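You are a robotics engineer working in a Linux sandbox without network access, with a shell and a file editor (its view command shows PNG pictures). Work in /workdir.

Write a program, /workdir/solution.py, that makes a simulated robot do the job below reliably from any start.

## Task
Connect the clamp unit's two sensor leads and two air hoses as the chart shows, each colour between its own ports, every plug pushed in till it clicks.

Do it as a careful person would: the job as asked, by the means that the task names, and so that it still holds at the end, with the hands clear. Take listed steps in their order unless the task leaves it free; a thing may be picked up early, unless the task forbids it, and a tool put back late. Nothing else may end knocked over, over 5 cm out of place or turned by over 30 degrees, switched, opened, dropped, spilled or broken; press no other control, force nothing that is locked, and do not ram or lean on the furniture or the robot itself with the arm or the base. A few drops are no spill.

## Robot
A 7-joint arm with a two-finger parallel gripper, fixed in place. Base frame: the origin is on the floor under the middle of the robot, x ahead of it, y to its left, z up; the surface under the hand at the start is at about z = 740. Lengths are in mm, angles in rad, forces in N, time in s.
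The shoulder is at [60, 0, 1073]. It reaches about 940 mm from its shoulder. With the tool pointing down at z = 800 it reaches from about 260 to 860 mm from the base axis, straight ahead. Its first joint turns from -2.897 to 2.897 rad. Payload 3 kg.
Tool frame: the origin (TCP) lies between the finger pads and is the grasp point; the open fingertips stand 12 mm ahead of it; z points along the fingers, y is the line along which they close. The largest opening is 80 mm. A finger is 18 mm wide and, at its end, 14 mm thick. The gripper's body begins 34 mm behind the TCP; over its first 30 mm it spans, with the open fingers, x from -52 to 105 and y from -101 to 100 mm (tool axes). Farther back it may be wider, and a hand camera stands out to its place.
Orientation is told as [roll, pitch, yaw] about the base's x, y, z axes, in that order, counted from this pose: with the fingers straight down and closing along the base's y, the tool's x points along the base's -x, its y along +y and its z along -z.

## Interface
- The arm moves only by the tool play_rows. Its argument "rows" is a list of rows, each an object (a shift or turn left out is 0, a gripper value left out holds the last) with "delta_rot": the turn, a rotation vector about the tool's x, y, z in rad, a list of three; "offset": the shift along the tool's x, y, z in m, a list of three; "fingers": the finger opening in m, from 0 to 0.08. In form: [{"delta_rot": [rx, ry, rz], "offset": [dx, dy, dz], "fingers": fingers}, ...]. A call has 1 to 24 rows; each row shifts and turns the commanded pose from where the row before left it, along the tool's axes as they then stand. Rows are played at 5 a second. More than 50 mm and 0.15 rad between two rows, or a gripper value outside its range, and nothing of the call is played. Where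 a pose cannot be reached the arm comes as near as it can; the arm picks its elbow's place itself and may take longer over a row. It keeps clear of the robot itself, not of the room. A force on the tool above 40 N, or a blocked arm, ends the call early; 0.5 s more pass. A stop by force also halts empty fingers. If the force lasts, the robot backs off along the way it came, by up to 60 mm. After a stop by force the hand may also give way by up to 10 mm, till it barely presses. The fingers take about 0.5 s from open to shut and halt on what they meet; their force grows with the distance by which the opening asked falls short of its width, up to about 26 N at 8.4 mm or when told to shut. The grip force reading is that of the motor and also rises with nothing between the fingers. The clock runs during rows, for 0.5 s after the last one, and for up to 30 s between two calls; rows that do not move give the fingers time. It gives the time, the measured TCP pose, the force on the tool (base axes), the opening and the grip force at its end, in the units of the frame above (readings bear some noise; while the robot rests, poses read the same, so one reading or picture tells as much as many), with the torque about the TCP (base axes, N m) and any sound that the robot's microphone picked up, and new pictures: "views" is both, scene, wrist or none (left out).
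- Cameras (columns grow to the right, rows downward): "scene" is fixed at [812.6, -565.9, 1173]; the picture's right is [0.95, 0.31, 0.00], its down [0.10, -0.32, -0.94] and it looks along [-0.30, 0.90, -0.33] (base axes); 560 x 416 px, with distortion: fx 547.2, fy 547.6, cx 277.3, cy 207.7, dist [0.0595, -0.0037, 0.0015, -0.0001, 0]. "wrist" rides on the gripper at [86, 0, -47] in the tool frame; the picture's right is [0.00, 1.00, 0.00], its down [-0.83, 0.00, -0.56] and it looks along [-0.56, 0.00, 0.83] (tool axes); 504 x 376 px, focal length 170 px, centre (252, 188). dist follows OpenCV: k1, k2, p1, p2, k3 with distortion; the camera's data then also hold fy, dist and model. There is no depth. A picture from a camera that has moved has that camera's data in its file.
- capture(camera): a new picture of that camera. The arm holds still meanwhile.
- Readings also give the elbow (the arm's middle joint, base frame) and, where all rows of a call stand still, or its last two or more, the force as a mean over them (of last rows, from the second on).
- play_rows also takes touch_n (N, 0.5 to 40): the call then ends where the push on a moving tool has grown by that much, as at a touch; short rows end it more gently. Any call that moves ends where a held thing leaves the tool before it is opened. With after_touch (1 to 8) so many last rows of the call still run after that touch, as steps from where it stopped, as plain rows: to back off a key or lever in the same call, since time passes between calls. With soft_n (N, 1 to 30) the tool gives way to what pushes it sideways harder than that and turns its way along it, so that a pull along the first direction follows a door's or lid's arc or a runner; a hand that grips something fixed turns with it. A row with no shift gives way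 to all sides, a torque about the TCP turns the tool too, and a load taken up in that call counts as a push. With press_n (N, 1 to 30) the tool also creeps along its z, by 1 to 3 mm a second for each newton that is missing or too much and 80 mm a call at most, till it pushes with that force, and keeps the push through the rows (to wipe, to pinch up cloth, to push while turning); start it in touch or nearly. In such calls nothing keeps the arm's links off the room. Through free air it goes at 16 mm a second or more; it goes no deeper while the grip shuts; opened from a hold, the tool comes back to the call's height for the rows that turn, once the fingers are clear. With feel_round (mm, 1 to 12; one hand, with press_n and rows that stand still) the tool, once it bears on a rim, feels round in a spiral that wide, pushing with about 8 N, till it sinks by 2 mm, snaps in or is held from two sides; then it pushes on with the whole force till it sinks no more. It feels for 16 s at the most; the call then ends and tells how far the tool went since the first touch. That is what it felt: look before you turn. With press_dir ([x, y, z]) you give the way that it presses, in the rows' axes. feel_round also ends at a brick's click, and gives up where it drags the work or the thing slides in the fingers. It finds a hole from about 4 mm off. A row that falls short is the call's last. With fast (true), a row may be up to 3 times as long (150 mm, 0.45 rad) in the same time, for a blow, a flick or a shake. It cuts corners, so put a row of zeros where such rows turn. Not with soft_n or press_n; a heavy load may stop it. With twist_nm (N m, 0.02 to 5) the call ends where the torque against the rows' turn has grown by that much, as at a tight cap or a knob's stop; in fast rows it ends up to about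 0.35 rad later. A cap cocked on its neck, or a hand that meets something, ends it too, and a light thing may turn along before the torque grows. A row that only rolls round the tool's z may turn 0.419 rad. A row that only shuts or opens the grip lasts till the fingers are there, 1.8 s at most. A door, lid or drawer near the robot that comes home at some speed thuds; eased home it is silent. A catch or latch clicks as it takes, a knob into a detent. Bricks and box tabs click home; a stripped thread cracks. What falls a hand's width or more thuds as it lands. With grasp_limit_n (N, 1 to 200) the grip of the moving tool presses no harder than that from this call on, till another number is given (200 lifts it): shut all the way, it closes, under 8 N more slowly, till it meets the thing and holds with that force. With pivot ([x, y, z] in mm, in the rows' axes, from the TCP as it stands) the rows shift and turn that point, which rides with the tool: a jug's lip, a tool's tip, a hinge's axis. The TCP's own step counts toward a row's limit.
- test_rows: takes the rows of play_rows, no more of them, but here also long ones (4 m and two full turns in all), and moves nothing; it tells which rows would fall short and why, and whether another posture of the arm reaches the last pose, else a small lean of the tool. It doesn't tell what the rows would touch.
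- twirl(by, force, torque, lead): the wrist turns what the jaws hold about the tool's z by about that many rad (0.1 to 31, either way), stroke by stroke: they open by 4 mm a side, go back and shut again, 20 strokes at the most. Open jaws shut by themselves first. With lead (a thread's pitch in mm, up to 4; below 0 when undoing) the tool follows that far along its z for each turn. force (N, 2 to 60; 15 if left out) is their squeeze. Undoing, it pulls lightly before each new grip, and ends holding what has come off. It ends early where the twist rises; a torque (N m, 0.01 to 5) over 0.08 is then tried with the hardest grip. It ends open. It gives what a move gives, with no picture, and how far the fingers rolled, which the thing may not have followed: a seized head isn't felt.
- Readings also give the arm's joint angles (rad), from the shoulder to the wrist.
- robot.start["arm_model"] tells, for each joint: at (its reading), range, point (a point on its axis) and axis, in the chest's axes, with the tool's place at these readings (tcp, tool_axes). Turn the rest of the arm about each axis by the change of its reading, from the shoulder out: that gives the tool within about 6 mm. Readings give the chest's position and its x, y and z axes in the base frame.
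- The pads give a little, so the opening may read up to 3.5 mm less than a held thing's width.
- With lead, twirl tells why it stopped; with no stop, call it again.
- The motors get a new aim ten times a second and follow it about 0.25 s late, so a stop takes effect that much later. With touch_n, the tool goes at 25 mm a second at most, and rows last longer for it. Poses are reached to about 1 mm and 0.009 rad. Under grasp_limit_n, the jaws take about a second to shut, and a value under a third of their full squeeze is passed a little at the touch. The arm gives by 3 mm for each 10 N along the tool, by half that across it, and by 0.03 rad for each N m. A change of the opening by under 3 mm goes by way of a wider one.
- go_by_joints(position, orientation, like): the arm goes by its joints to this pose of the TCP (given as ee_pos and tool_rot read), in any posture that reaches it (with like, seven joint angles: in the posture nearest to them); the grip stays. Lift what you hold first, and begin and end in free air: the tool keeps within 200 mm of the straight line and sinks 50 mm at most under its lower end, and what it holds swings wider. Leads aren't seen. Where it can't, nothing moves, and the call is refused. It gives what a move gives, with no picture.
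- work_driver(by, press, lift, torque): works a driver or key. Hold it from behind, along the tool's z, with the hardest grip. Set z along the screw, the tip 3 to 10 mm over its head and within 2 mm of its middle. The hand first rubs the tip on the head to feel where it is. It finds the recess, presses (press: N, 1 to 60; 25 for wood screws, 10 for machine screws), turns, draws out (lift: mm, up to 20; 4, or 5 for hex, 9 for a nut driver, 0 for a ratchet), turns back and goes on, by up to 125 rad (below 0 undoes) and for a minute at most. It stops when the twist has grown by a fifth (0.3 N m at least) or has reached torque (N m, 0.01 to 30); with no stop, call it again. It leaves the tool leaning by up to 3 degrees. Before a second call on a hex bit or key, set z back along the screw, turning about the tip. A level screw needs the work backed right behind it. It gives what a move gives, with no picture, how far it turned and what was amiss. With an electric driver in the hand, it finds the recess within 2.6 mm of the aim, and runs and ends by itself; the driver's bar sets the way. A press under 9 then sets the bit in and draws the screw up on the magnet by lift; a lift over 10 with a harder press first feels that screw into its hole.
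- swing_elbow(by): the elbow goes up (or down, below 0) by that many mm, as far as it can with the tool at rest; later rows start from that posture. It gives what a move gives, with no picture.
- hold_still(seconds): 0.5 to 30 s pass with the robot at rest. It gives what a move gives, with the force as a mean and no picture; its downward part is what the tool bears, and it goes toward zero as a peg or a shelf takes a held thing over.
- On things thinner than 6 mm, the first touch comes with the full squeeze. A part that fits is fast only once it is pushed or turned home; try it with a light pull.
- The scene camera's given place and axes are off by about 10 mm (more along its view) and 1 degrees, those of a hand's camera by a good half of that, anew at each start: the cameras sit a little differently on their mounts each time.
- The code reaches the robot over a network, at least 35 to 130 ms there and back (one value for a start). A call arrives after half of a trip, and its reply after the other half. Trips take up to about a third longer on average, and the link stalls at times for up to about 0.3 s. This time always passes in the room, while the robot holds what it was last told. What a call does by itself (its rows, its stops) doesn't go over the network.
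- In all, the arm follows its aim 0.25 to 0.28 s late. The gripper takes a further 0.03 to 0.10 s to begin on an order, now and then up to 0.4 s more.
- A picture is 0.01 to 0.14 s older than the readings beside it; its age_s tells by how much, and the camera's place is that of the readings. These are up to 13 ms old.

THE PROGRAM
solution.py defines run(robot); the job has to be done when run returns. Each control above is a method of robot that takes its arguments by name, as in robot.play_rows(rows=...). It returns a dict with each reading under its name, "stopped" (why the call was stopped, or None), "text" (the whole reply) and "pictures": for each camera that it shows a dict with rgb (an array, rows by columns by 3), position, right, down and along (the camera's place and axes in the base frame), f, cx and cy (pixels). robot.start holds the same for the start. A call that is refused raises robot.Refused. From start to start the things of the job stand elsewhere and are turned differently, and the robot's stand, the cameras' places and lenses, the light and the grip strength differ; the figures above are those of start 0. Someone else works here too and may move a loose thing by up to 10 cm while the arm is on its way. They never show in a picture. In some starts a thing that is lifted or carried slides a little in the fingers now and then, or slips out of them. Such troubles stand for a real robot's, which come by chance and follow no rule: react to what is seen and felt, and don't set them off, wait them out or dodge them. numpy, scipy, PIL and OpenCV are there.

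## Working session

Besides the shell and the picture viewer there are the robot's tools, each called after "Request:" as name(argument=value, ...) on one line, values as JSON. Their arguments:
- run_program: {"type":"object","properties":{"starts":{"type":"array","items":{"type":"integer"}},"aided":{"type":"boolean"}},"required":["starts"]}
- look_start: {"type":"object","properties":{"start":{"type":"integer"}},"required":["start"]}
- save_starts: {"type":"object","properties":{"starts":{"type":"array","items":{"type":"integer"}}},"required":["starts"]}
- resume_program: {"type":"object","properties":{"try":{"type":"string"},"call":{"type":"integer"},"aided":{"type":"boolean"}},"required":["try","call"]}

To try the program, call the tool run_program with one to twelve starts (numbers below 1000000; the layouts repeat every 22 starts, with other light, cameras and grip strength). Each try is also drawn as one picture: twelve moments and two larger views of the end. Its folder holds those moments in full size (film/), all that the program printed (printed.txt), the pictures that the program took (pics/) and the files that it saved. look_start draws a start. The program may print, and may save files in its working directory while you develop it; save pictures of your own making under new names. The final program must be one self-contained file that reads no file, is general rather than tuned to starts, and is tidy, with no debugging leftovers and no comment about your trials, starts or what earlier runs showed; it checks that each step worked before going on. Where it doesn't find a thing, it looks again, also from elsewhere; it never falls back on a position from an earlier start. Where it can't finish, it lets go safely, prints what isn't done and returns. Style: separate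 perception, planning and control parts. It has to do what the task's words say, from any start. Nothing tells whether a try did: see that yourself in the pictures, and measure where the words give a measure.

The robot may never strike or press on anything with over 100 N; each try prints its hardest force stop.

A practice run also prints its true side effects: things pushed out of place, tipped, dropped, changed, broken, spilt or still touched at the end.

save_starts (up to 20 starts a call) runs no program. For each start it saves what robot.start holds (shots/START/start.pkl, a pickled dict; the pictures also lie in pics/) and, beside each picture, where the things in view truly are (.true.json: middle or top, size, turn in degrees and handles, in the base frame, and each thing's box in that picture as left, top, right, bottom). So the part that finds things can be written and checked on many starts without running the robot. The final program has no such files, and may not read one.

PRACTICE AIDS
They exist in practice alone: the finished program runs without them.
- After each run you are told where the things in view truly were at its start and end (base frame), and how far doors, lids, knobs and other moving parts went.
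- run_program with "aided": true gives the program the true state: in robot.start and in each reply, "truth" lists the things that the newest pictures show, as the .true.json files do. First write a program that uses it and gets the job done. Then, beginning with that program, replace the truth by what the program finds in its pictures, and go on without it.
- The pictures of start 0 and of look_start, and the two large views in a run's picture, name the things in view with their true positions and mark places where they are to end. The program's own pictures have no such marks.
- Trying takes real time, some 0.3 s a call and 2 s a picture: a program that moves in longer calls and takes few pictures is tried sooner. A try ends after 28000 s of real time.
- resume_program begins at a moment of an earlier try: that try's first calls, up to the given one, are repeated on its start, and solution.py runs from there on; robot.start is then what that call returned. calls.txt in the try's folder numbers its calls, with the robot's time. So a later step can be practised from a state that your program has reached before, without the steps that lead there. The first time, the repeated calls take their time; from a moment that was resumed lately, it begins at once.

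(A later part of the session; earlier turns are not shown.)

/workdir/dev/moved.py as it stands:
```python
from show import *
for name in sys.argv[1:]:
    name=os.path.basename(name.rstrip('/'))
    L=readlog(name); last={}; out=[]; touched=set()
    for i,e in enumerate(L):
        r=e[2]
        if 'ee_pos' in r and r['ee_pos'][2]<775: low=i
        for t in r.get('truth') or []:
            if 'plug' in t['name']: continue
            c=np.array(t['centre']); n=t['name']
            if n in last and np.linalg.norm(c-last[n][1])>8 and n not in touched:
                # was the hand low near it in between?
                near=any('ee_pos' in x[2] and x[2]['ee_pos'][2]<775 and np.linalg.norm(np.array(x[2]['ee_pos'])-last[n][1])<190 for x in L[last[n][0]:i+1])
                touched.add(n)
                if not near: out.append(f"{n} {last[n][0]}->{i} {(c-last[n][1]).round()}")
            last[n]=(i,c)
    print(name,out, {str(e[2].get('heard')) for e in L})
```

Request:
run_program(starts=[8,16,9,13,18,4,5,10], aided=true)

```text
start 8: the program ran to its end; ended at 581 s after 200 calls; force stops 0; side effects: none; picture: runs/010_start8/film.png
truly, at the start (base frame, mm): yellow sensor lead middle [415.0, 549.0, 743.0]; yellow sensor plug middle [426.0, 659.0, 747.0], turned -19.0 degrees; yellow sensor plug middle [473.0, 643.0, 747.0], turned -19.0 degrees; green sensor lead middle [306.0, 459.0, 743.0]; green sensor plug middle [406.0, 505.0, 747.0], turned -78.0 degrees; green sensor plug middle [416.0, 457.0, 747.0], turned -78.0 degrees; blue air hose middle [613.0, 69.0, 743.0]; blue air plug middle [697.0, 143.0, 747.0], turned -61.0 degrees; blue air plug middle [721.0, 99.0, 747.0], turned -61.0 degrees; red air hose middle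 [795.0, 177.0, 743.0]; red air plug middle [880.0, 252.0, 747.0], turned -63.0 degrees; red air plug middle [903.0, 207.0, 747.0], turned -63.0 degrees
truly, at the end (base frame, mm): yellow sensor lead middle [467.0, 338.0, 771.0]; yellow sensor plug middle [490.0, 459.0, 792.0], turned -45.0 degrees; yellow sensor plug middle [587.0, 361.0, 792.0], turned -45.0 degrees; green sensor lead middle [457.0, 344.0, 767.0]; green sensor plug middle [514.0, 435.0, 792.0], turned -45.0 degrees; green sensor plug middle [545.0, 403.0, 792.0], turned -45.0 degrees; blue air hose middle [614.0, 192.0, 768.0]; blue air plug middle [639.0, 311.0, 792.0], turned -46.0 degrees; blue air plug middle [734.0, 217.0, 792.0], turned -45.0 degrees; red air hose middle [605.0, 196.0, 770.0]; red air plug middle [663.0, 287.0, 792.0], turned -45.0 degrees; red air plug middle [693.0, 258.0, 792.0], turned -45.0 degrees; wiring chart middle [790.0, 599.0, 873.0], turned -36.0 degrees
All eight plugs have clicked into their ports.

start 16: the program ran to its end; ended at 619 s after 212 calls; force stops 0; side effects: none; picture: runs/010_start16/film.png
truly, at the start (base frame, mm): yellow sensor lead middle [161.0, 676.0, 743.0]; yellow sensor plug middle [249.0, 743.0, 747.0], turned -66.0 degrees; yellow sensor plug middle [270.0, 697.0, 747.0], turned -66.0 degrees; green sensor lead middle [273.0, 453.0, 743.0]; green sensor plug middle [293.0, 561.0, 747.0], turned -24.0 degrees; green sensor plug middle [339.0, 541.0, 747.0], turned -24.0 degrees; blue air hose middle [742.0, 220.0, 746.0]; blue air plug middle [792.0, 320.0, 747.0], turned -41.0 degrees; blue air plug middle [831.0, 289.0, 747.0], turned -43.0 degrees; red air hose middle [776.0, 223.0, 744.0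]; red air plug middle [880.0, 264.0, 747.0], turned -82.0 degrees; red air plug middle [889.0, 213.0, 747.0], turned -81.0 degrees
truly, at the end (base frame, mm): yellow sensor lead middle [358.0, 447.0, 770.0]; yellow sensor plug middle [384.0, 565.0, 792.0], turned -45.0 degrees; yellow sensor plug middle [481.0, 467.0, 791.0], turned -45.0 degrees; green sensor lead middle [350.0, 452.0, 768.0]; green sensor plug middle [408.0, 540.0, 792.0], turned -44.0 degrees; green sensor plug middle [439.0, 510.0, 792.0], turned -45.0 degrees; blue air hose middle [523.0, 289.0, 764.0]; blue air plug middle [533.0, 418.0, 792.0], turned -46.0 degrees; blue air plug middle [628.0, 322.0, 791.0], turned -43.0 degrees; red air hose middle [497.0, 306.0, 769.0]; red air plug middle [558.0, 394.0, 792.0], turned -45.0 degrees; red air plug middle [587.0, 364.0, 792.0], turned -45.0 degrees; wiring chart middle [721.0, 609.0, 873.0], turned -29.0 degrees
Setback: the cable was missed
All eight plugs have clicked into their ports.

start 9: the program ran to its end; ended at 545 s after 195 calls; force stops 0; side effects: none; picture: runs/010_start9/film.png
truly, at the start (base frame, mm): yellow sensor lead middle [246.0, 606.0, 743.0]; yellow sensor plug middle [295.0, 705.0, 747.0], turned -40.0 degrees; yellow sensor plug middle [334.0, 673.0, 747.0], turned -40.0 degrees; green sensor lead middle [428.0, 608.0, 743.0]; green sensor plug middle [420.0, 718.0, 747.0], turned -9.0 degrees; green sensor plug middle [469.0, 711.0, 747.0], turned -9.0 degrees; blue air hose middle [745.0, 307.0, 743.0]; blue air plug middle [847.0, 359.0, 747.0], turned -82.0 degrees; blue air plug middle [854.0, 309.0, 747.0], turned -82.0 degrees; red air hose middle [779.0, 69.0,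 743.0]; red air plug middle [825.0, 171.0, 747.0], turned -37.0 degrees; red air plug middle [865.0, 141.0, 747.0], turned -37.0 degrees
truly, at the end (base frame, mm): yellow sensor lead middle [466.0, 480.0, 771.0]; yellow sensor plug middle [490.0, 600.0, 792.0], turned -46.0 degrees; yellow sensor plug middle [587.0, 503.0, 792.0], turned -45.0 degrees; green sensor lead middle [456.0, 486.0, 767.0]; green sensor plug middle [514.0, 576.0, 791.0], turned -45.0 degrees; green sensor plug middle [545.0, 545.0, 792.0], turned -45.0 degrees; blue air hose middle [624.0, 327.0, 768.0]; blue air plug middle [639.0, 453.0, 792.0], turned -45.0 degrees; blue air plug middle [734.0, 358.0, 792.0], turned -45.0 degrees; red air hose middle [604.0, 339.0, 769.0]; red air plug middle [664.0, 429.0, 792.0], turned -45.0 degrees; red air plug middle [693.0, 399.0, 793.0], turned -45.0 degrees; wiring chart middle [774.0, 742.0, 873.0], turned -60.0 degrees
All eight plugs have clicked into their ports.

start 13: the program ran to its end; ended at 564 s after 186 calls; force stops 0; side effects: none; picture: runs/010_start13/film.png
truly, at the start (base frame, mm): yellow sensor lead middle [315.0, 667.0, 743.0]; yellow sensor plug middle [406.0, 730.0, 747.0], turned -69.0 degrees; yellow sensor plug middle [424.0, 683.0, 747.0], turned -69.0 degrees; green sensor lead middle [321.0, 537.0, 743.0]; green sensor plug middle [394.0, 620.0, 747.0], turned -54.0 degrees; green sensor plug middle [423.0, 580.0, 747.0], turned -54.0 degrees; blue air hose middle [763.0, 199.0, 743.0]; blue air plug middle [856.0, 266.0, 747.0], turned -72.0 degrees; blue air plug middle [871.0, 219.0, 747.0], turned -72.0 degrees; red air hose middle [756.0, 10.0, 743.0]; red air plug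 middle [802.0, 112.0, 747.0], turned -37.0 degrees; red air plug middle [841.0, 82.0, 747.0], turned -37.0 degrees
truly, at the end (base frame, mm): yellow sensor lead middle [394.0, 341.0, 770.0]; yellow sensor plug middle [419.0, 459.0, 792.0], turned -45.0 degrees; yellow sensor plug middle [517.0, 361.0, 792.0], turned -45.0 degrees; green sensor lead middle [384.0, 347.0, 767.0]; green sensor plug middle [443.0, 435.0, 792.0], turned -45.0 degrees; green sensor plug middle [474.0, 404.0, 792.0], turned -45.0 degrees; blue air hose middle [553.0, 183.0, 772.0]; blue air plug middle [569.0, 311.0, 792.0], turned -45.0 degrees; blue air plug middle [663.0, 217.0, 792.0], turned -45.0 degrees; red air hose middle [534.0, 197.0, 768.0]; red air plug middle [593.0, 287.0, 792.0], turned -45.0 degrees; red air plug middle [622.0, 258.0, 792.0], turned -45.0 degrees; wiring chart middle [709.0, 521.0, 873.0], turned -40.0 degrees
All eight plugs have clicked into their ports.

start 18: the program ran to its end; ended at 533 s after 184 calls; force stops 0; side effects: none; picture: runs/010_start18/film.png
truly, at the start (base frame, mm): yellow sensor lead middle [234.0, 683.0, 743.0]; yellow sensor plug middle [324.0, 747.0, 747.0], turned -68.0 degrees; yellow sensor plug middle [343.0, 700.0, 747.0], turned -68.0 degrees; green sensor lead middle [261.0, 490.0, 743.0]; green sensor plug middle [317.0, 585.0, 747.0], turned -43.0 degrees; green sensor plug middle [353.0, 551.0, 747.0], turned -43.0 degrees; blue air hose middle [801.0, 190.0, 743.0]; blue air plug middle [829.0, 299.0, 747.0], turned -27.0 degrees; blue air plug middle [873.0, 276.0, 747.0], turned -27.0 degrees; red air hose middle [750.0, 111.0, 744.0]; red air plug middle [847.0, 168.0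, 747.0], turned -73.0 degrees; red air plug middle [861.0, 120.0, 747.0], turned -73.0 degrees
truly, at the end (base frame, mm): yellow sensor lead middle [394.0, 411.0, 771.0]; yellow sensor plug middle [419.0, 529.0, 792.0], turned -45.0 degrees; yellow sensor plug middle [517.0, 432.0, 792.0], turned -45.0 degrees; green sensor lead middle [386.0, 416.0, 768.0]; green sensor plug middle [443.0, 505.0, 792.0], turned -44.0 degrees; green sensor plug middle [474.0, 474.0, 792.0], turned -45.0 degrees; blue air hose middle [549.0, 257.0, 768.0]; blue air plug middle [569.0, 382.0, 792.0], turned -45.0 degrees; blue air plug middle [664.0, 288.0, 792.0], turned -45.0 degrees; red air hose middle [548.0, 260.0, 768.0]; red air plug middle [593.0, 358.0, 792.0], turned -45.0 degrees; red air plug middle [622.0, 328.0, 792.0], turned -45.0 degrees; wiring chart middle [735.0, 583.0, 873.0], turned -44.0 degrees
All eight plugs have clicked into their ports.

start 4: the program ran to its end; ended at 578 s after 208 calls; force stops 0; side effects: none; picture: runs/010_start4/film.png
truly, at the start (base frame, mm): yellow sensor lead middle [133.0, 507.0, 743.0]; yellow sensor plug middle [210.0, 587.0, 747.0], turned -57.0 degrees; yellow sensor plug middle [237.0, 545.0, 747.0], turned -57.0 degrees; green sensor lead middle [308.0, 310.0, 743.0]; green sensor plug middle [328.0, 419.0, 747.0], turned -23.0 degrees; green sensor plug middle [374.0, 399.0, 747.0], turned -23.0 degrees; blue air hose middle [643.0, 55.0, 743.0]; blue air plug middle [701.0, 152.0, 747.0], turned -44.0 degrees; blue air plug middle [737.0, 117.0, 747.0], turned -44.0 degrees; red air hose middle [787.0, 53.0, 743.0]; red air plug middle [855.0, 143.0, 747.0], turned -50.0 degrees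; red air plug middle [887.0, 104.0, 747.0], turned -50.0 degrees
truly, at the end (base frame, mm): yellow sensor lead middle [361.0, 303.0, 771.0]; yellow sensor plug middle [384.0, 423.0, 792.0], turned -45.0 degrees; yellow sensor plug middle [481.0, 326.0, 792.0], turned -45.0 degrees; green sensor lead middle [353.0, 307.0, 767.0]; green sensor plug middle [408.0, 399.0, 792.0], turned -44.0 degrees; green sensor plug middle [439.0, 368.0, 792.0], turned -45.0 degrees; blue air hose middle [512.0, 153.0, 767.0]; blue air plug middle [534.0, 276.0, 792.0], turned -45.0 degrees; blue air plug middle [628.0, 181.0, 792.0], turned -45.0 degrees; red air hose middle [504.0, 158.0, 768.0]; red air plug middle [558.0, 252.0, 792.0], turned -45.0 degrees; red air plug middle [587.0, 222.0, 792.0], turned -45.0 degrees; wiring chart middle [618.0, 548.0, 873.0], turned -31.0 degrees
All eight plugs have clicked into their ports.

start 5: the program ran to its end; ended at 549 s after 198 calls; force stops 0; side effects: none; picture: runs/010_start5/film.png
truly, at the start (base frame, mm): yellow sensor lead middle [301.0, 688.0, 743.0]; yellow sensor plug middle [330.0, 779.0, 747.0], turned -11.0 degrees; yellow sensor plug middle [379.0, 770.0, 747.0], turned -11.0 degrees; green sensor lead middle [257.0, 578.0, 743.0]; green sensor plug middle [328.0, 662.0, 747.0], turned -53.0 degrees; green sensor plug middle [358.0, 622.0, 747.0], turned -53.0 degrees; blue air hose middle [581.0, 202.0, 743.0]; blue air plug middle [669.0, 271.0, 747.0], turned -65.0 degrees; blue air plug middle [690.0, 225.0, 747.0], turned -65.0 degrees; red air hose middle [748.0, 149.0, 743.0]; red air plug middle [803.0, 248.0, 747.0], turned -42.0 degrees; red air plug middle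 [840.0, 214.0, 747.0], turned -42.0 degrees
truly, at the end (base frame, mm): yellow sensor lead middle [350.0, 460.0, 772.0]; yellow sensor plug middle [384.0, 565.0, 792.0], turned -45.0 degrees; yellow sensor plug middle [481.0, 467.0, 792.0], turned -45.0 degrees; green sensor lead middle [350.0, 451.0, 768.0]; green sensor plug middle [408.0, 541.0, 792.0], turned -45.0 degrees; green sensor plug middle [439.0, 510.0, 792.0], turned -45.0 degrees; blue air hose middle [510.0, 296.0, 768.0]; blue air plug middle [533.0, 417.0, 792.0], turned -45.0 degrees; blue air plug middle [628.0, 323.0, 792.0], turned -45.0 degrees; red air hose middle [498.0, 303.0, 769.0]; red air plug middle [558.0, 393.0, 792.0], turned -45.0 degrees; red air plug middle [587.0, 364.0, 792.0], turned -45.0 degrees; wiring chart middle [793.0, 567.0, 873.0], turned -31.0 degrees
All eight plugs have clicked into their ports.

start 10: the program ran to its end; ended at 450 s after 150 calls; force stops 0; side effects: none; picture: runs/010_start10/film.png
truly, at the start (base frame, mm): yellow sensor lead middle [180.0, 625.0, 744.0]; yellow sensor plug middle [234.0, 713.0, 747.0], turned -52.0 degrees; yellow sensor plug middle [274.0, 691.0, 747.0], turned -45.0 degrees; green sensor lead middle [230.0, 655.0, 743.0]; green sensor plug middle [314.0, 732.0, 747.0], turned -61.0 degrees; green sensor plug middle [333.0, 685.0, 747.0], turned -56.0 degrees; blue air hose middle [624.0, 80.0, 743.0]; blue air plug middle [632.0, 192.0, 747.0], turned -17.0 degrees; blue air plug middle [680.0, 177.0, 747.0], turned -17.0 degrees; red air hose middle [754.0, 208.0, 743.0]; red air plug middle [828.0, 293.0, 747.0], turned -56.0 degrees; red air plug middle [856.0, 252.0, 747.0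], turned -56.0 degrees
truly, at the end (base frame, mm): yellow sensor lead middle [359.0, 447.0, 766.0]; yellow sensor plug middle [383.0, 565.0, 791.0], turned -46.0 degrees; yellow sensor plug middle [481.0, 467.0, 792.0], turned -45.0 degrees; green sensor lead middle [350.0, 452.0, 767.0]; green sensor plug middle [408.0, 541.0, 792.0], turned -45.0 degrees; green sensor plug middle [439.0, 510.0, 791.0], turned -45.0 degrees; blue air hose middle [506.0, 300.0, 768.0]; blue air plug middle [533.0, 418.0, 792.0], turned -45.0 degrees; blue air plug middle [628.0, 323.0, 792.0], turned -45.0 degrees; red air hose middle [501.0, 300.0, 768.0]; red air plug middle [557.0, 393.0, 791.0], turned -45.0 degrees; red air plug middle [587.0, 364.0, 792.0], turned -45.0 degrees; wiring chart middle [607.0, 734.0, 873.0], turned -61.0 degrees
All eight plugs have clicked into their ports.
```

```bash
cd /workdir && cp -r src bak/src_010 && cat runs/010_start16/notes.txt
```

```text
3 coarse score=0.54
10 calibration lock=0.74 misfit=0.19 count=8 unit=[394.3,574.9,792.3]
11 chart score=1.00 read=True
13 ends colour=green at=(-61,-81,21d) (-15,-62,19d) covered=0 step=Grasp cost=6.75
13 ends colour=yellow at=(-220,18,-21d) (-173,0,-24d) covered=0 step=Grasp cost=0.00
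15 close off=[-0.6,0.8,0.0] turn=0.02 cost=6.75 pitch=0.00
19 grip short=-0.25 width=13.30
20 hold quality=0.92 x=1.88 z=-0.38 tip=1.63 width=13.30
22 hold quality=0.93 x=0.60 z=-0.10 tip=1.00 width=13.20
24 push clicked=True miss=[-0.2,0.3,-0.1]
25 pull stopped=True moved=0.00
30 ends colour=green at=(-62,-80,37d) covered=0 step=Grasp cost=13.50
32 close off=[-0.5,0.4,0.0] turn=0.02 cost=6.75 pitch=0.00
36 grip short=-0.05 width=13.30
37 hold quality=0.94 x=-1.46 z=0.97 tip=1.41 width=13.30
39 hold quality=0.94 x=-0.79 z=0.53 tip=0.80 width=13.30
41 push clicked=True miss=[-0.1,0.3,-0.1]
42 pull stopped=True moved=0.00
46 ends colour=yellow at=(-173,0,-24d) (-220,18,-19d) covered=0 step=Grasp cost=0.00
48 close off=[-2.5,0.6,0.0] turn=0.04 cost=0.00 pitch=0.00
52 grip short=0.05 width=13.50
53 hold quality=0.90 x=0.62 z=-0.08 tip=0.18 width=13.50
55 hold quality=0.93 x=-0.58 z=0.43 tip=-2.23 width=13.40
57 push clicked=True miss=[0.3,0.4,-1.1]
58 pull stopped=True moved=0.07
62 ends colour=yellow at=(-80,-65,51d) covered=0 step=Drag cost=70.78
64 cable shift=-1.00 turn=-0.00
68 pinch short=-0.15 width=2.70 pitch=0.00 at=(6,-145,37d) to=(56,-220,31d)
73 ends colour=yellow at=(-9,-147,64d) covered=0 step=Grasp cost=13.50
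75 close off=[1.7,0.2,0.0] turn=0.01 cost=0.00 pitch=0.00
79 grip short=0.05 width=13.30
80 hold quality=0.92 x=-2.51 z=1.14 tip=5.40 width=13.30
82 hold quality=0.94 x=-2.21 z=1.34 tip=4.05 width=13.30
84 push clicked=True miss=[0.4,0.0,-0.2]
85 pull stopped=True moved=0.07
91 ends colour=red at=(604,93,-37d) (562,122,-36d) covered=8 step=Drag cost=130.91
91 ends colour=blue at=(512,105,2d) (462,99,6d) covered=4 step=Grasp cost=13.95
93 close off=[0.1,0.5,0.0] turn=-0.03 cost=13.95 pitch=-0.12
97 grip short=-0.16 width=13.30
98 hold quality=0.89 x=1.50 z=1.06 tip=-6.76 width=13.30
100 hold quality=0.85 x=-3.53 z=-1.42 tip=-1.81 width=13.20
102 push clicked=False miss=[-7.0,-0.0,0.5]
103 feel clicked=True miss=[-1.2,0.3,4.0]
104 pull stopped=True moved=0.07
109 ends colour=blue at=(458,56,-45d) covered=1 step=Grasp cost=18.90
111 close off=[-0.8,0.3,0.0] turn=-0.02 cost=18.90 pitch=0.00
115 grip short=0.25 width=13.20
116 hold quality=0.87 x=1.16 z=0.07 tip=-5.50 width=13.20
118 hold quality=0.92 x=-1.43 z=1.08 tip=3.18 width=13.20
120 push clicked=True miss=[0.8,0.3,0.0]
121 pull stopped=True moved=0.00
126 ends colour=red at=(461,-45,-52d) (443,2,-50d) covered=7 step=Drag cost=168.59
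128 cable shift=-0.50 turn=-0.12
133 pinch short=4.46 width=0.00 pitch=-0.12 at=(378,-114,-38d) to=(573,-69,91d)
133 trouble text=the cable was missed
138 ends colour=red at=(455,-51,-53d) (427,-13,-50d) covered=7 step=Drag cost=141.95
140 cable shift=-7.50 turn=0.12
145 pinch short=3.46 width=2.30 pitch=-0.12 at=(297,-111,-13d) to=(290,-174,-4d)
151 ends colour=red at=(378,-38,-37d) (431,-72,-39d) covered=2 step=Drag cost=63.22
153 cable shift=-1.00 turn=-0.00
157 pinch short=0.05 width=2.40 pitch=0.00 at=(315,-119,-27d) to=(440,-218,38d)
164 ends colour=red at=(437,-84,23d) (369,-143,46d) covered=0 step=Grasp cost=18.90
166 close off=[2.1,2.5,0.0] turn=0.09 cost=21.75 pitch=0.00
170 grip short=-0.25 width=13.50
171 hold quality=0.92 x=-0.85 z=3.34 tip=-9.13 width=13.50
173 hold quality=0.92 x=-1.82 z=1.40 tip=-0.39 width=13.50
175 push clicked=False miss=[-4.1,0.5,-0.8]
176 feel clicked=True miss=[1.0,0.1,-0.3]
177 pull stopped=True moved=0.07
182 ends colour=red at=(430,-74,-47d) covered=0 step=Drag cost=71.95
184 cable shift=-1.00 turn=-0.24
188 pinch short=-0.54 width=2.30 pitch=-0.12 at=(380,-120,-41d) to=(416,-173,8d)
194 ends colour=red at=(433,-115,-42d) covered=0 step=Grasp cost=13.50
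196 close off=[-0.8,0.2,0.0] turn=-0.01 cost=6.75 pitch=0.00
200 grip short=0.15 width=13.50
201 hold quality=0.88 x=4.01 z=-0.20 tip=-5.84 width=13.50
203 hold quality=0.93 x=-0.24 z=0.07 tip=2.66 width=13.50
205 push clicked=True miss=[0.7,0.5,0.4]
206 pull stopped=True moved=-0.07
210 seat port=hub 1 out=-1.00 quality=0.93
210 seat port=sensor 2 out=-1.50 quality=0.92
210 seat port=hub 3 out=-0.50 quality=0.84
210 seat port=sensor 1 out=-1.00 quality=0.90
211 seat port=valve A out=-0.50 quality=0.74
211 seat port=cylinder 2 out=0.00 quality=0.91
211 seat port=valve B out=0.00 quality=0.89
211 seat port=cylinder 1 out=0.00 quality=0.89
212 end real=673.76 cpu=88.89 sim=618.60
```

View /workdir/runs/010_start16/film.png

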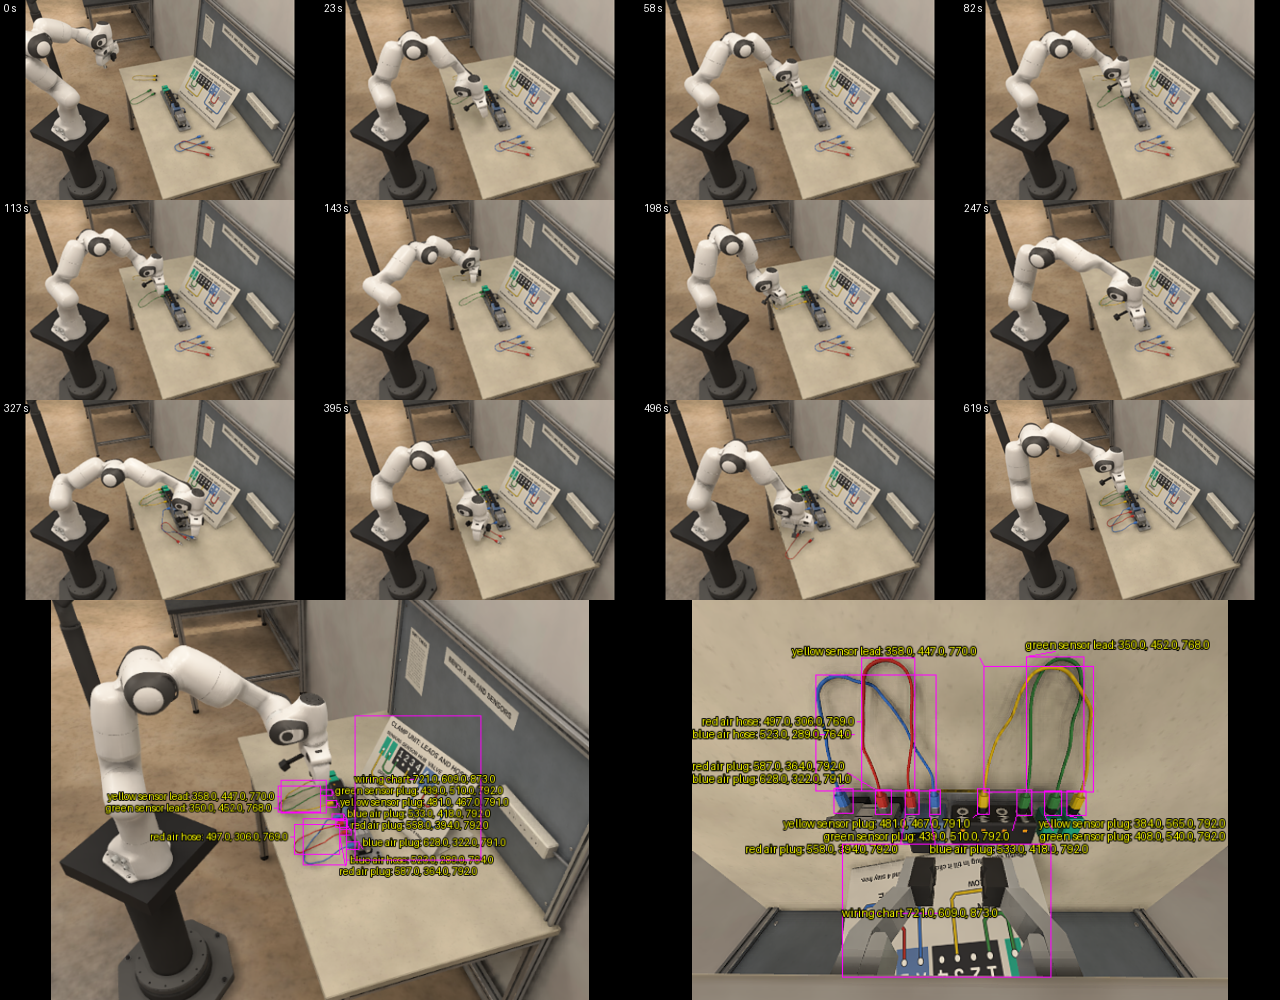

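```bash
cd /workdir && for r in runs/010_*; do echo "== $r"; grep -E "clicked=False|feel|trouble|end |stopped=False" $r/notes.txt; awk '/ grip /{split($3,a,"="); if (a[2]>1.5) print} / pinch /{split($3,a,"="); if (a[2]>1.5) print} / hold /{split($3,q,"=");split($4,x,"=");split($5,z,"=");split($6,t,"="); if (q[2]<0.8||x[2]>3||x[2]<-3||z[2]>2.5||z[2]<-2.5||t[2]>7||t[2]<-7) print} / seat /{split($5,a,"=");split($6,b,"="); if (a[2]>1.5||b[2]<0.7) print}' $r/notes.txt; done; cd dev && python3 moved.py 2>&1 | tail -20; cat slips.py | head -60
```

```text
== runs/010_start10
150 end real=481.44 cpu=57.30 sim=450.10
23 hold quality=0.92 x=-3.43 z=1.52 tip=2.39 width=13.50
105 hold quality=0.85 x=6.55 z=-1.18 tip=-1.50 width=13.30
139 hold quality=0.90 x=0.92 z=0.48 tip=-7.10 width=13.60
== runs/010_start13
93 push clicked=False miss=[-9.4,-0.4,0.9]
94 feel clicked=True miss=[0.5,-0.4,1.0]
186 end real=625.57 cpu=84.47 sim=564.10
71 hold quality=0.92 x=3.26 z=-1.13 tip=1.46 width=13.00
89 hold quality=0.90 x=2.14 z=-0.27 tip=-8.34 width=12.90
107 hold quality=0.87 x=1.05 z=0.15 tip=-8.54 width=13.50
136 hold quality=0.88 x=5.39 z=-0.86 tip=-3.13 width=13.10
175 hold quality=0.88 x=4.32 z=0.17 tip=-12.18 width=13.10
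177 hold quality=0.92 x=-1.78 z=1.72 tip=8.35 width=13.00
== runs/010_start16
102 push clicked=False miss=[-7.0,-0.0,0.5]
103 feel clicked=True miss=[-1.2,0.3,4.0]
133 trouble text=the cable was missed
175 push clicked=False miss=[-4.1,0.5,-0.8]
176 feel clicked=True miss=[1.0,0.1,-0.3]
212 end real=673.76 cpu=88.89 sim=618.60
100 hold quality=0.85 x=-3.53 z=-1.42 tip=-1.81 width=13.20
133 pinch short=4.46 width=0.00 pitch=-0.12 at=(378,-114,-38d) to=(573,-69,91d)
145 pinch short=3.46 width=2.30 pitch=-0.12 at=(297,-111,-13d) to=(290,-174,-4d)
171 hold quality=0.92 x=-0.85 z=3.34 tip=-9.13 width=13.50
201 hold quality=0.88 x=4.01 z=-0.20 tip=-5.84 width=13.50
== runs/010_start18
184 end real=574.75 cpu=75.73 sim=532.80
82 hold quality=0.88 x=-1.77 z=1.55 tip=7.76 width=13.50
84 hold quality=0.92 x=-3.14 z=1.50 tip=2.83 width=13.50
146 hold quality=0.87 x=3.36 z=0.39 tip=-3.74 width=13.60
== runs/010_start4
208 end real=563.32 cpu=72.37 sim=577.70
== runs/010_start5
156 push clicked=False miss=[-11.4,0.5,-1.6]
157 feel clicked=True miss=[1.5,-0.1,-0.2]
198 end real=569.61 cpu=60.12 sim=549.40
125 hold quality=0.88 x=3.87 z=-0.96 tip=-2.60 width=13.20
170 hold quality=0.91 x=3.12 z=-0.79 tip=-4.45 width=13.10
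187 hold quality=0.86 x=4.30 z=-0.15 tip=-3.71 width=13.20
== runs/010_start8
192 push clicked=False miss=[-11.6,0.2,-1.7]
193 feel clicked=True miss=[1.1,-0.3,0.6]
200 end real=553.00 cpu=79.42 sim=580.60
23 hold quality=0.92 x=-3.15 z=1.62 tip=1.29 width=13.40
171 hold quality=0.87 x=4.33 z=-1.03 tip=-7.27 width=13.20
== runs/010_start9
169 push clicked=False miss=[-12.2,-1.0,-1.6]
170 feel clicked=True miss=[0.1,0.1,0.5]
187 push clicked=False miss=[-13.3,-2.4,-0.3]
188 feel clicked=True miss=[-0.4,-0.1,0.9]
195 end real=559.46 cpu=67.10 sim=545.30
from show import *
def true_held(v,colour):
    c=[t for t in v.truth or [] if t['name'].startswith(colour) and 'plug' in t['name']]
    if not c: return None
    t=min(c,key=lambda t:np.linalg.norm(np.array(t['centre'])-v.tool.origin))
    return v.tool.to_local(t['centre'])+[2.5 if 'air' in t['name'] else 1,0,0],t
if __name__=='__main__':
  for name in sys.argv[1:]:
    name=os.path.basename(name.rstrip('/'))
    L,K,mount,site=load_run(name); V={v.call:v for v in wviews(L,mount)}
    out=[]
    for i,w,val in K:
        if w=='hold' and i in V:
            r=true_held(V[i],val[0])
            if r is None: out.append(f'{i}:?'); continue
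            d=r[0]-val[1].origin
            if np.abs(d[[0,2]]).max()>1.7 or r[1].get('tilt')not in(90,89,91): out.append(f"{i}:{val[0][0]}{d[[0,2]].round(1).tolist()} t{r[1].get('tilt')}")
    ch=[t for e in L for t in e[2].get('truth') or [] if t['name']=='wiring chart']
    mid=site.chart.to_world([0,96.5,0])
    print(name,'chart',site.unit.to_local(site.chart.origin)[:2].round(),site.chart.to_local(ch[0]['centre'])[:2].round(),round(np.degrees(facing(site.chart))-90-ch[0]['yaw'],1),'|',' '.join(out))
```

```bash
cd /workdir/dev && cat moved.py; cat show.py; python3 slips.py ../runs/010*
```

```text
from show import *
for name in sys.argv[1:]:
    name=os.path.basename(name.rstrip('/'))
    L=readlog(name); last={}; out=[]; touched=set()
    for i,e in enumerate(L):
        r=e[2]
        if 'ee_pos' in r and r['ee_pos'][2]<775: low=i
        for t in r.get('truth') or []:
            if 'plug' in t['name']: continue
            c=np.array(t['centre']); n=t['name']
            if n in last and np.linalg.norm(c-last[n][1])>8 and n not in touched:
                # was the hand low near it in between?
                near=any('ee_pos' in x[2] and x[2]['ee_pos'][2]<775 and np.linalg.norm(np.array(x[2]['ee_pos'])-last[n][1])<190 for x in L[last[n][0]:i+1])
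                touched.add(n)
                if not near: out.append(f"{n} {last[n][0]}->{i} {(c-last[n][1]).round()}")
            last[n]=(i,c)
    print(name,out, {str(e[2].get('heard')) for e in L})
from logs import *
W={'yellow':['sensor 1','hub 3'],'green':['sensor 2','hub 1'],'red':['valve B','cylinder 1'],'blue':['valve A','cylinder 2']}
def load_run(name):
    L=readlog(name); K=pickle.load(open(f'/workdir/runs/{name}/kept.pkl','rb'))
    def un(v):
        if isinstance(v,tuple) and v and isinstance(v[0],str) and v[0]=='pose': return Pose(v[1],v[2])
        if isinstance(v,list): return [un(x) for x in v]
        return v
    K=[(i,w,un(v)) for i,w,v in K]
    mount,unit,chart=[v for i,w,v in K if w=='site'][0]
    return L,K,mount,Site(unit,chart,W)
def calls(name,a,b):
    L,K,mount,site=load_run(name)
    for i in range(a,b+1):
        n,kw,r,st=L[i]
        if 'ee_pos' not in r: print(i,n,r); continue
        print(i,[s for s in st if s not in('play','try_move','move','look','sight','run','call')][:2],{k:v for k,v in kw.items() if k not in('rows','views','press_dir')},len(kw.get('rows',[])),site.unit.to_local(r['ee_pos']).round(1),'F',(np.array(r['wrist_force'])@site.unit.axes).round(1),r['grip_width'],r.get('heard') or '',(r['stopped'] or '')[:60])
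def pics(name,idx,n=3,k=1,crop=None,out='v/a.png'):
    L,K,mount,site=load_run(name); ims=[]
    for v in wviews(L,mount):
        if v.call in idx:
            im=u8(v.rgb)
            if crop: im=im[crop[1]:crop[3],crop[0]:crop[2]]
            ims.append(label(up(im,k),v.call))
    save(out,grid(ims,n))
if __name__=='__main__':
    if sys.argv[1]=='c': calls(sys.argv[2],int(sys.argv[3]),int(sys.argv[4]))
    else: pics(sys.argv[2],eval(sys.argv[3]),*[eval(a) for a in sys.argv[4:]])
010_start10 chart [ 13. 179.] [ 2. 88.] 0.8 | 23:y[2.6, -0.6] t90 39:y[1.1, 0.5] t93 56:g[0.2, 0.6] t95 105:b[-3.0, 0.1] t90 107:b[3.2, -0.4] t90 124:r[-1.2, 0.7] t92 139:r[-0.1, -0.8] t92 141:r[-0.3, -0.3] t88
010_start13 chart [166. 130.] [  1. 105.] -1.8 | 73:y[1.9, 0.4] t90 91:r[0.8, -0.0] t85 109:r[0.2, -0.1] t84 136:b[-1.8, -0.2] t90 138:b[2.4, -0.7] t90 175:b[-1.8, -0.7] t92 177:b[1.2, -0.7] t83
010_start16 chart [230. 160.] [ 2. 99.] -1.0 | 55:y[1.2, 0.2] t95 80:y[3.0, -0.7] t86 82:y[2.2, -1.1] t88 98:b[-0.7, -0.4] t93 100:b[0.2, 3.7] t98 118:b[0.5, -0.2] t88 171:r[2.0, -3.7] t98 201:r[-2.0, 0.3] t89 203:r[0.5, -0.0] t87
010_start18 chart [190. 153.] [ 1. 94.] 2.1 | 38:g[1.8, 0.0] t89 57:y[1.7, -0.3] t90 82:y[3.2, -1.9] t84 84:y[2.1, -0.9] t89 117:r[0.3, -1.9] t90 146:b[-1.6, -0.5] t92 148:b[0.7, -0.4] t92
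010_start4 chart [104. 149.] [-0. 95.] 2.3 | 62:g[-0.8, -0.1] t93 78:y[1.0, 0.2] t93 167:r[-2.0, 0.3] t91
010_start5 chart [305. 183.] [ 3. 95.] -1.7 | 127:b[2.2, -0.4] t91 187:r[-2.3, -1.0] t88 189:r[1.0, -1.0] t87
010_start8 chart [127. 203.] [ 1. 95.] 0.2 | 50:g[1.9, -1.0] t91 103:b[0.0, -0.3] t88 173:r[2.3, -0.7] t85 190:r[1.6, 0.1] t87
010_start9 chart [ 79. 197.] [-1. 92.] 1.1 | 51:g[0.4, 0.5] t93 81:y[1.8, 0.1] t90 185:r[-1.1, 0.6] t88
```

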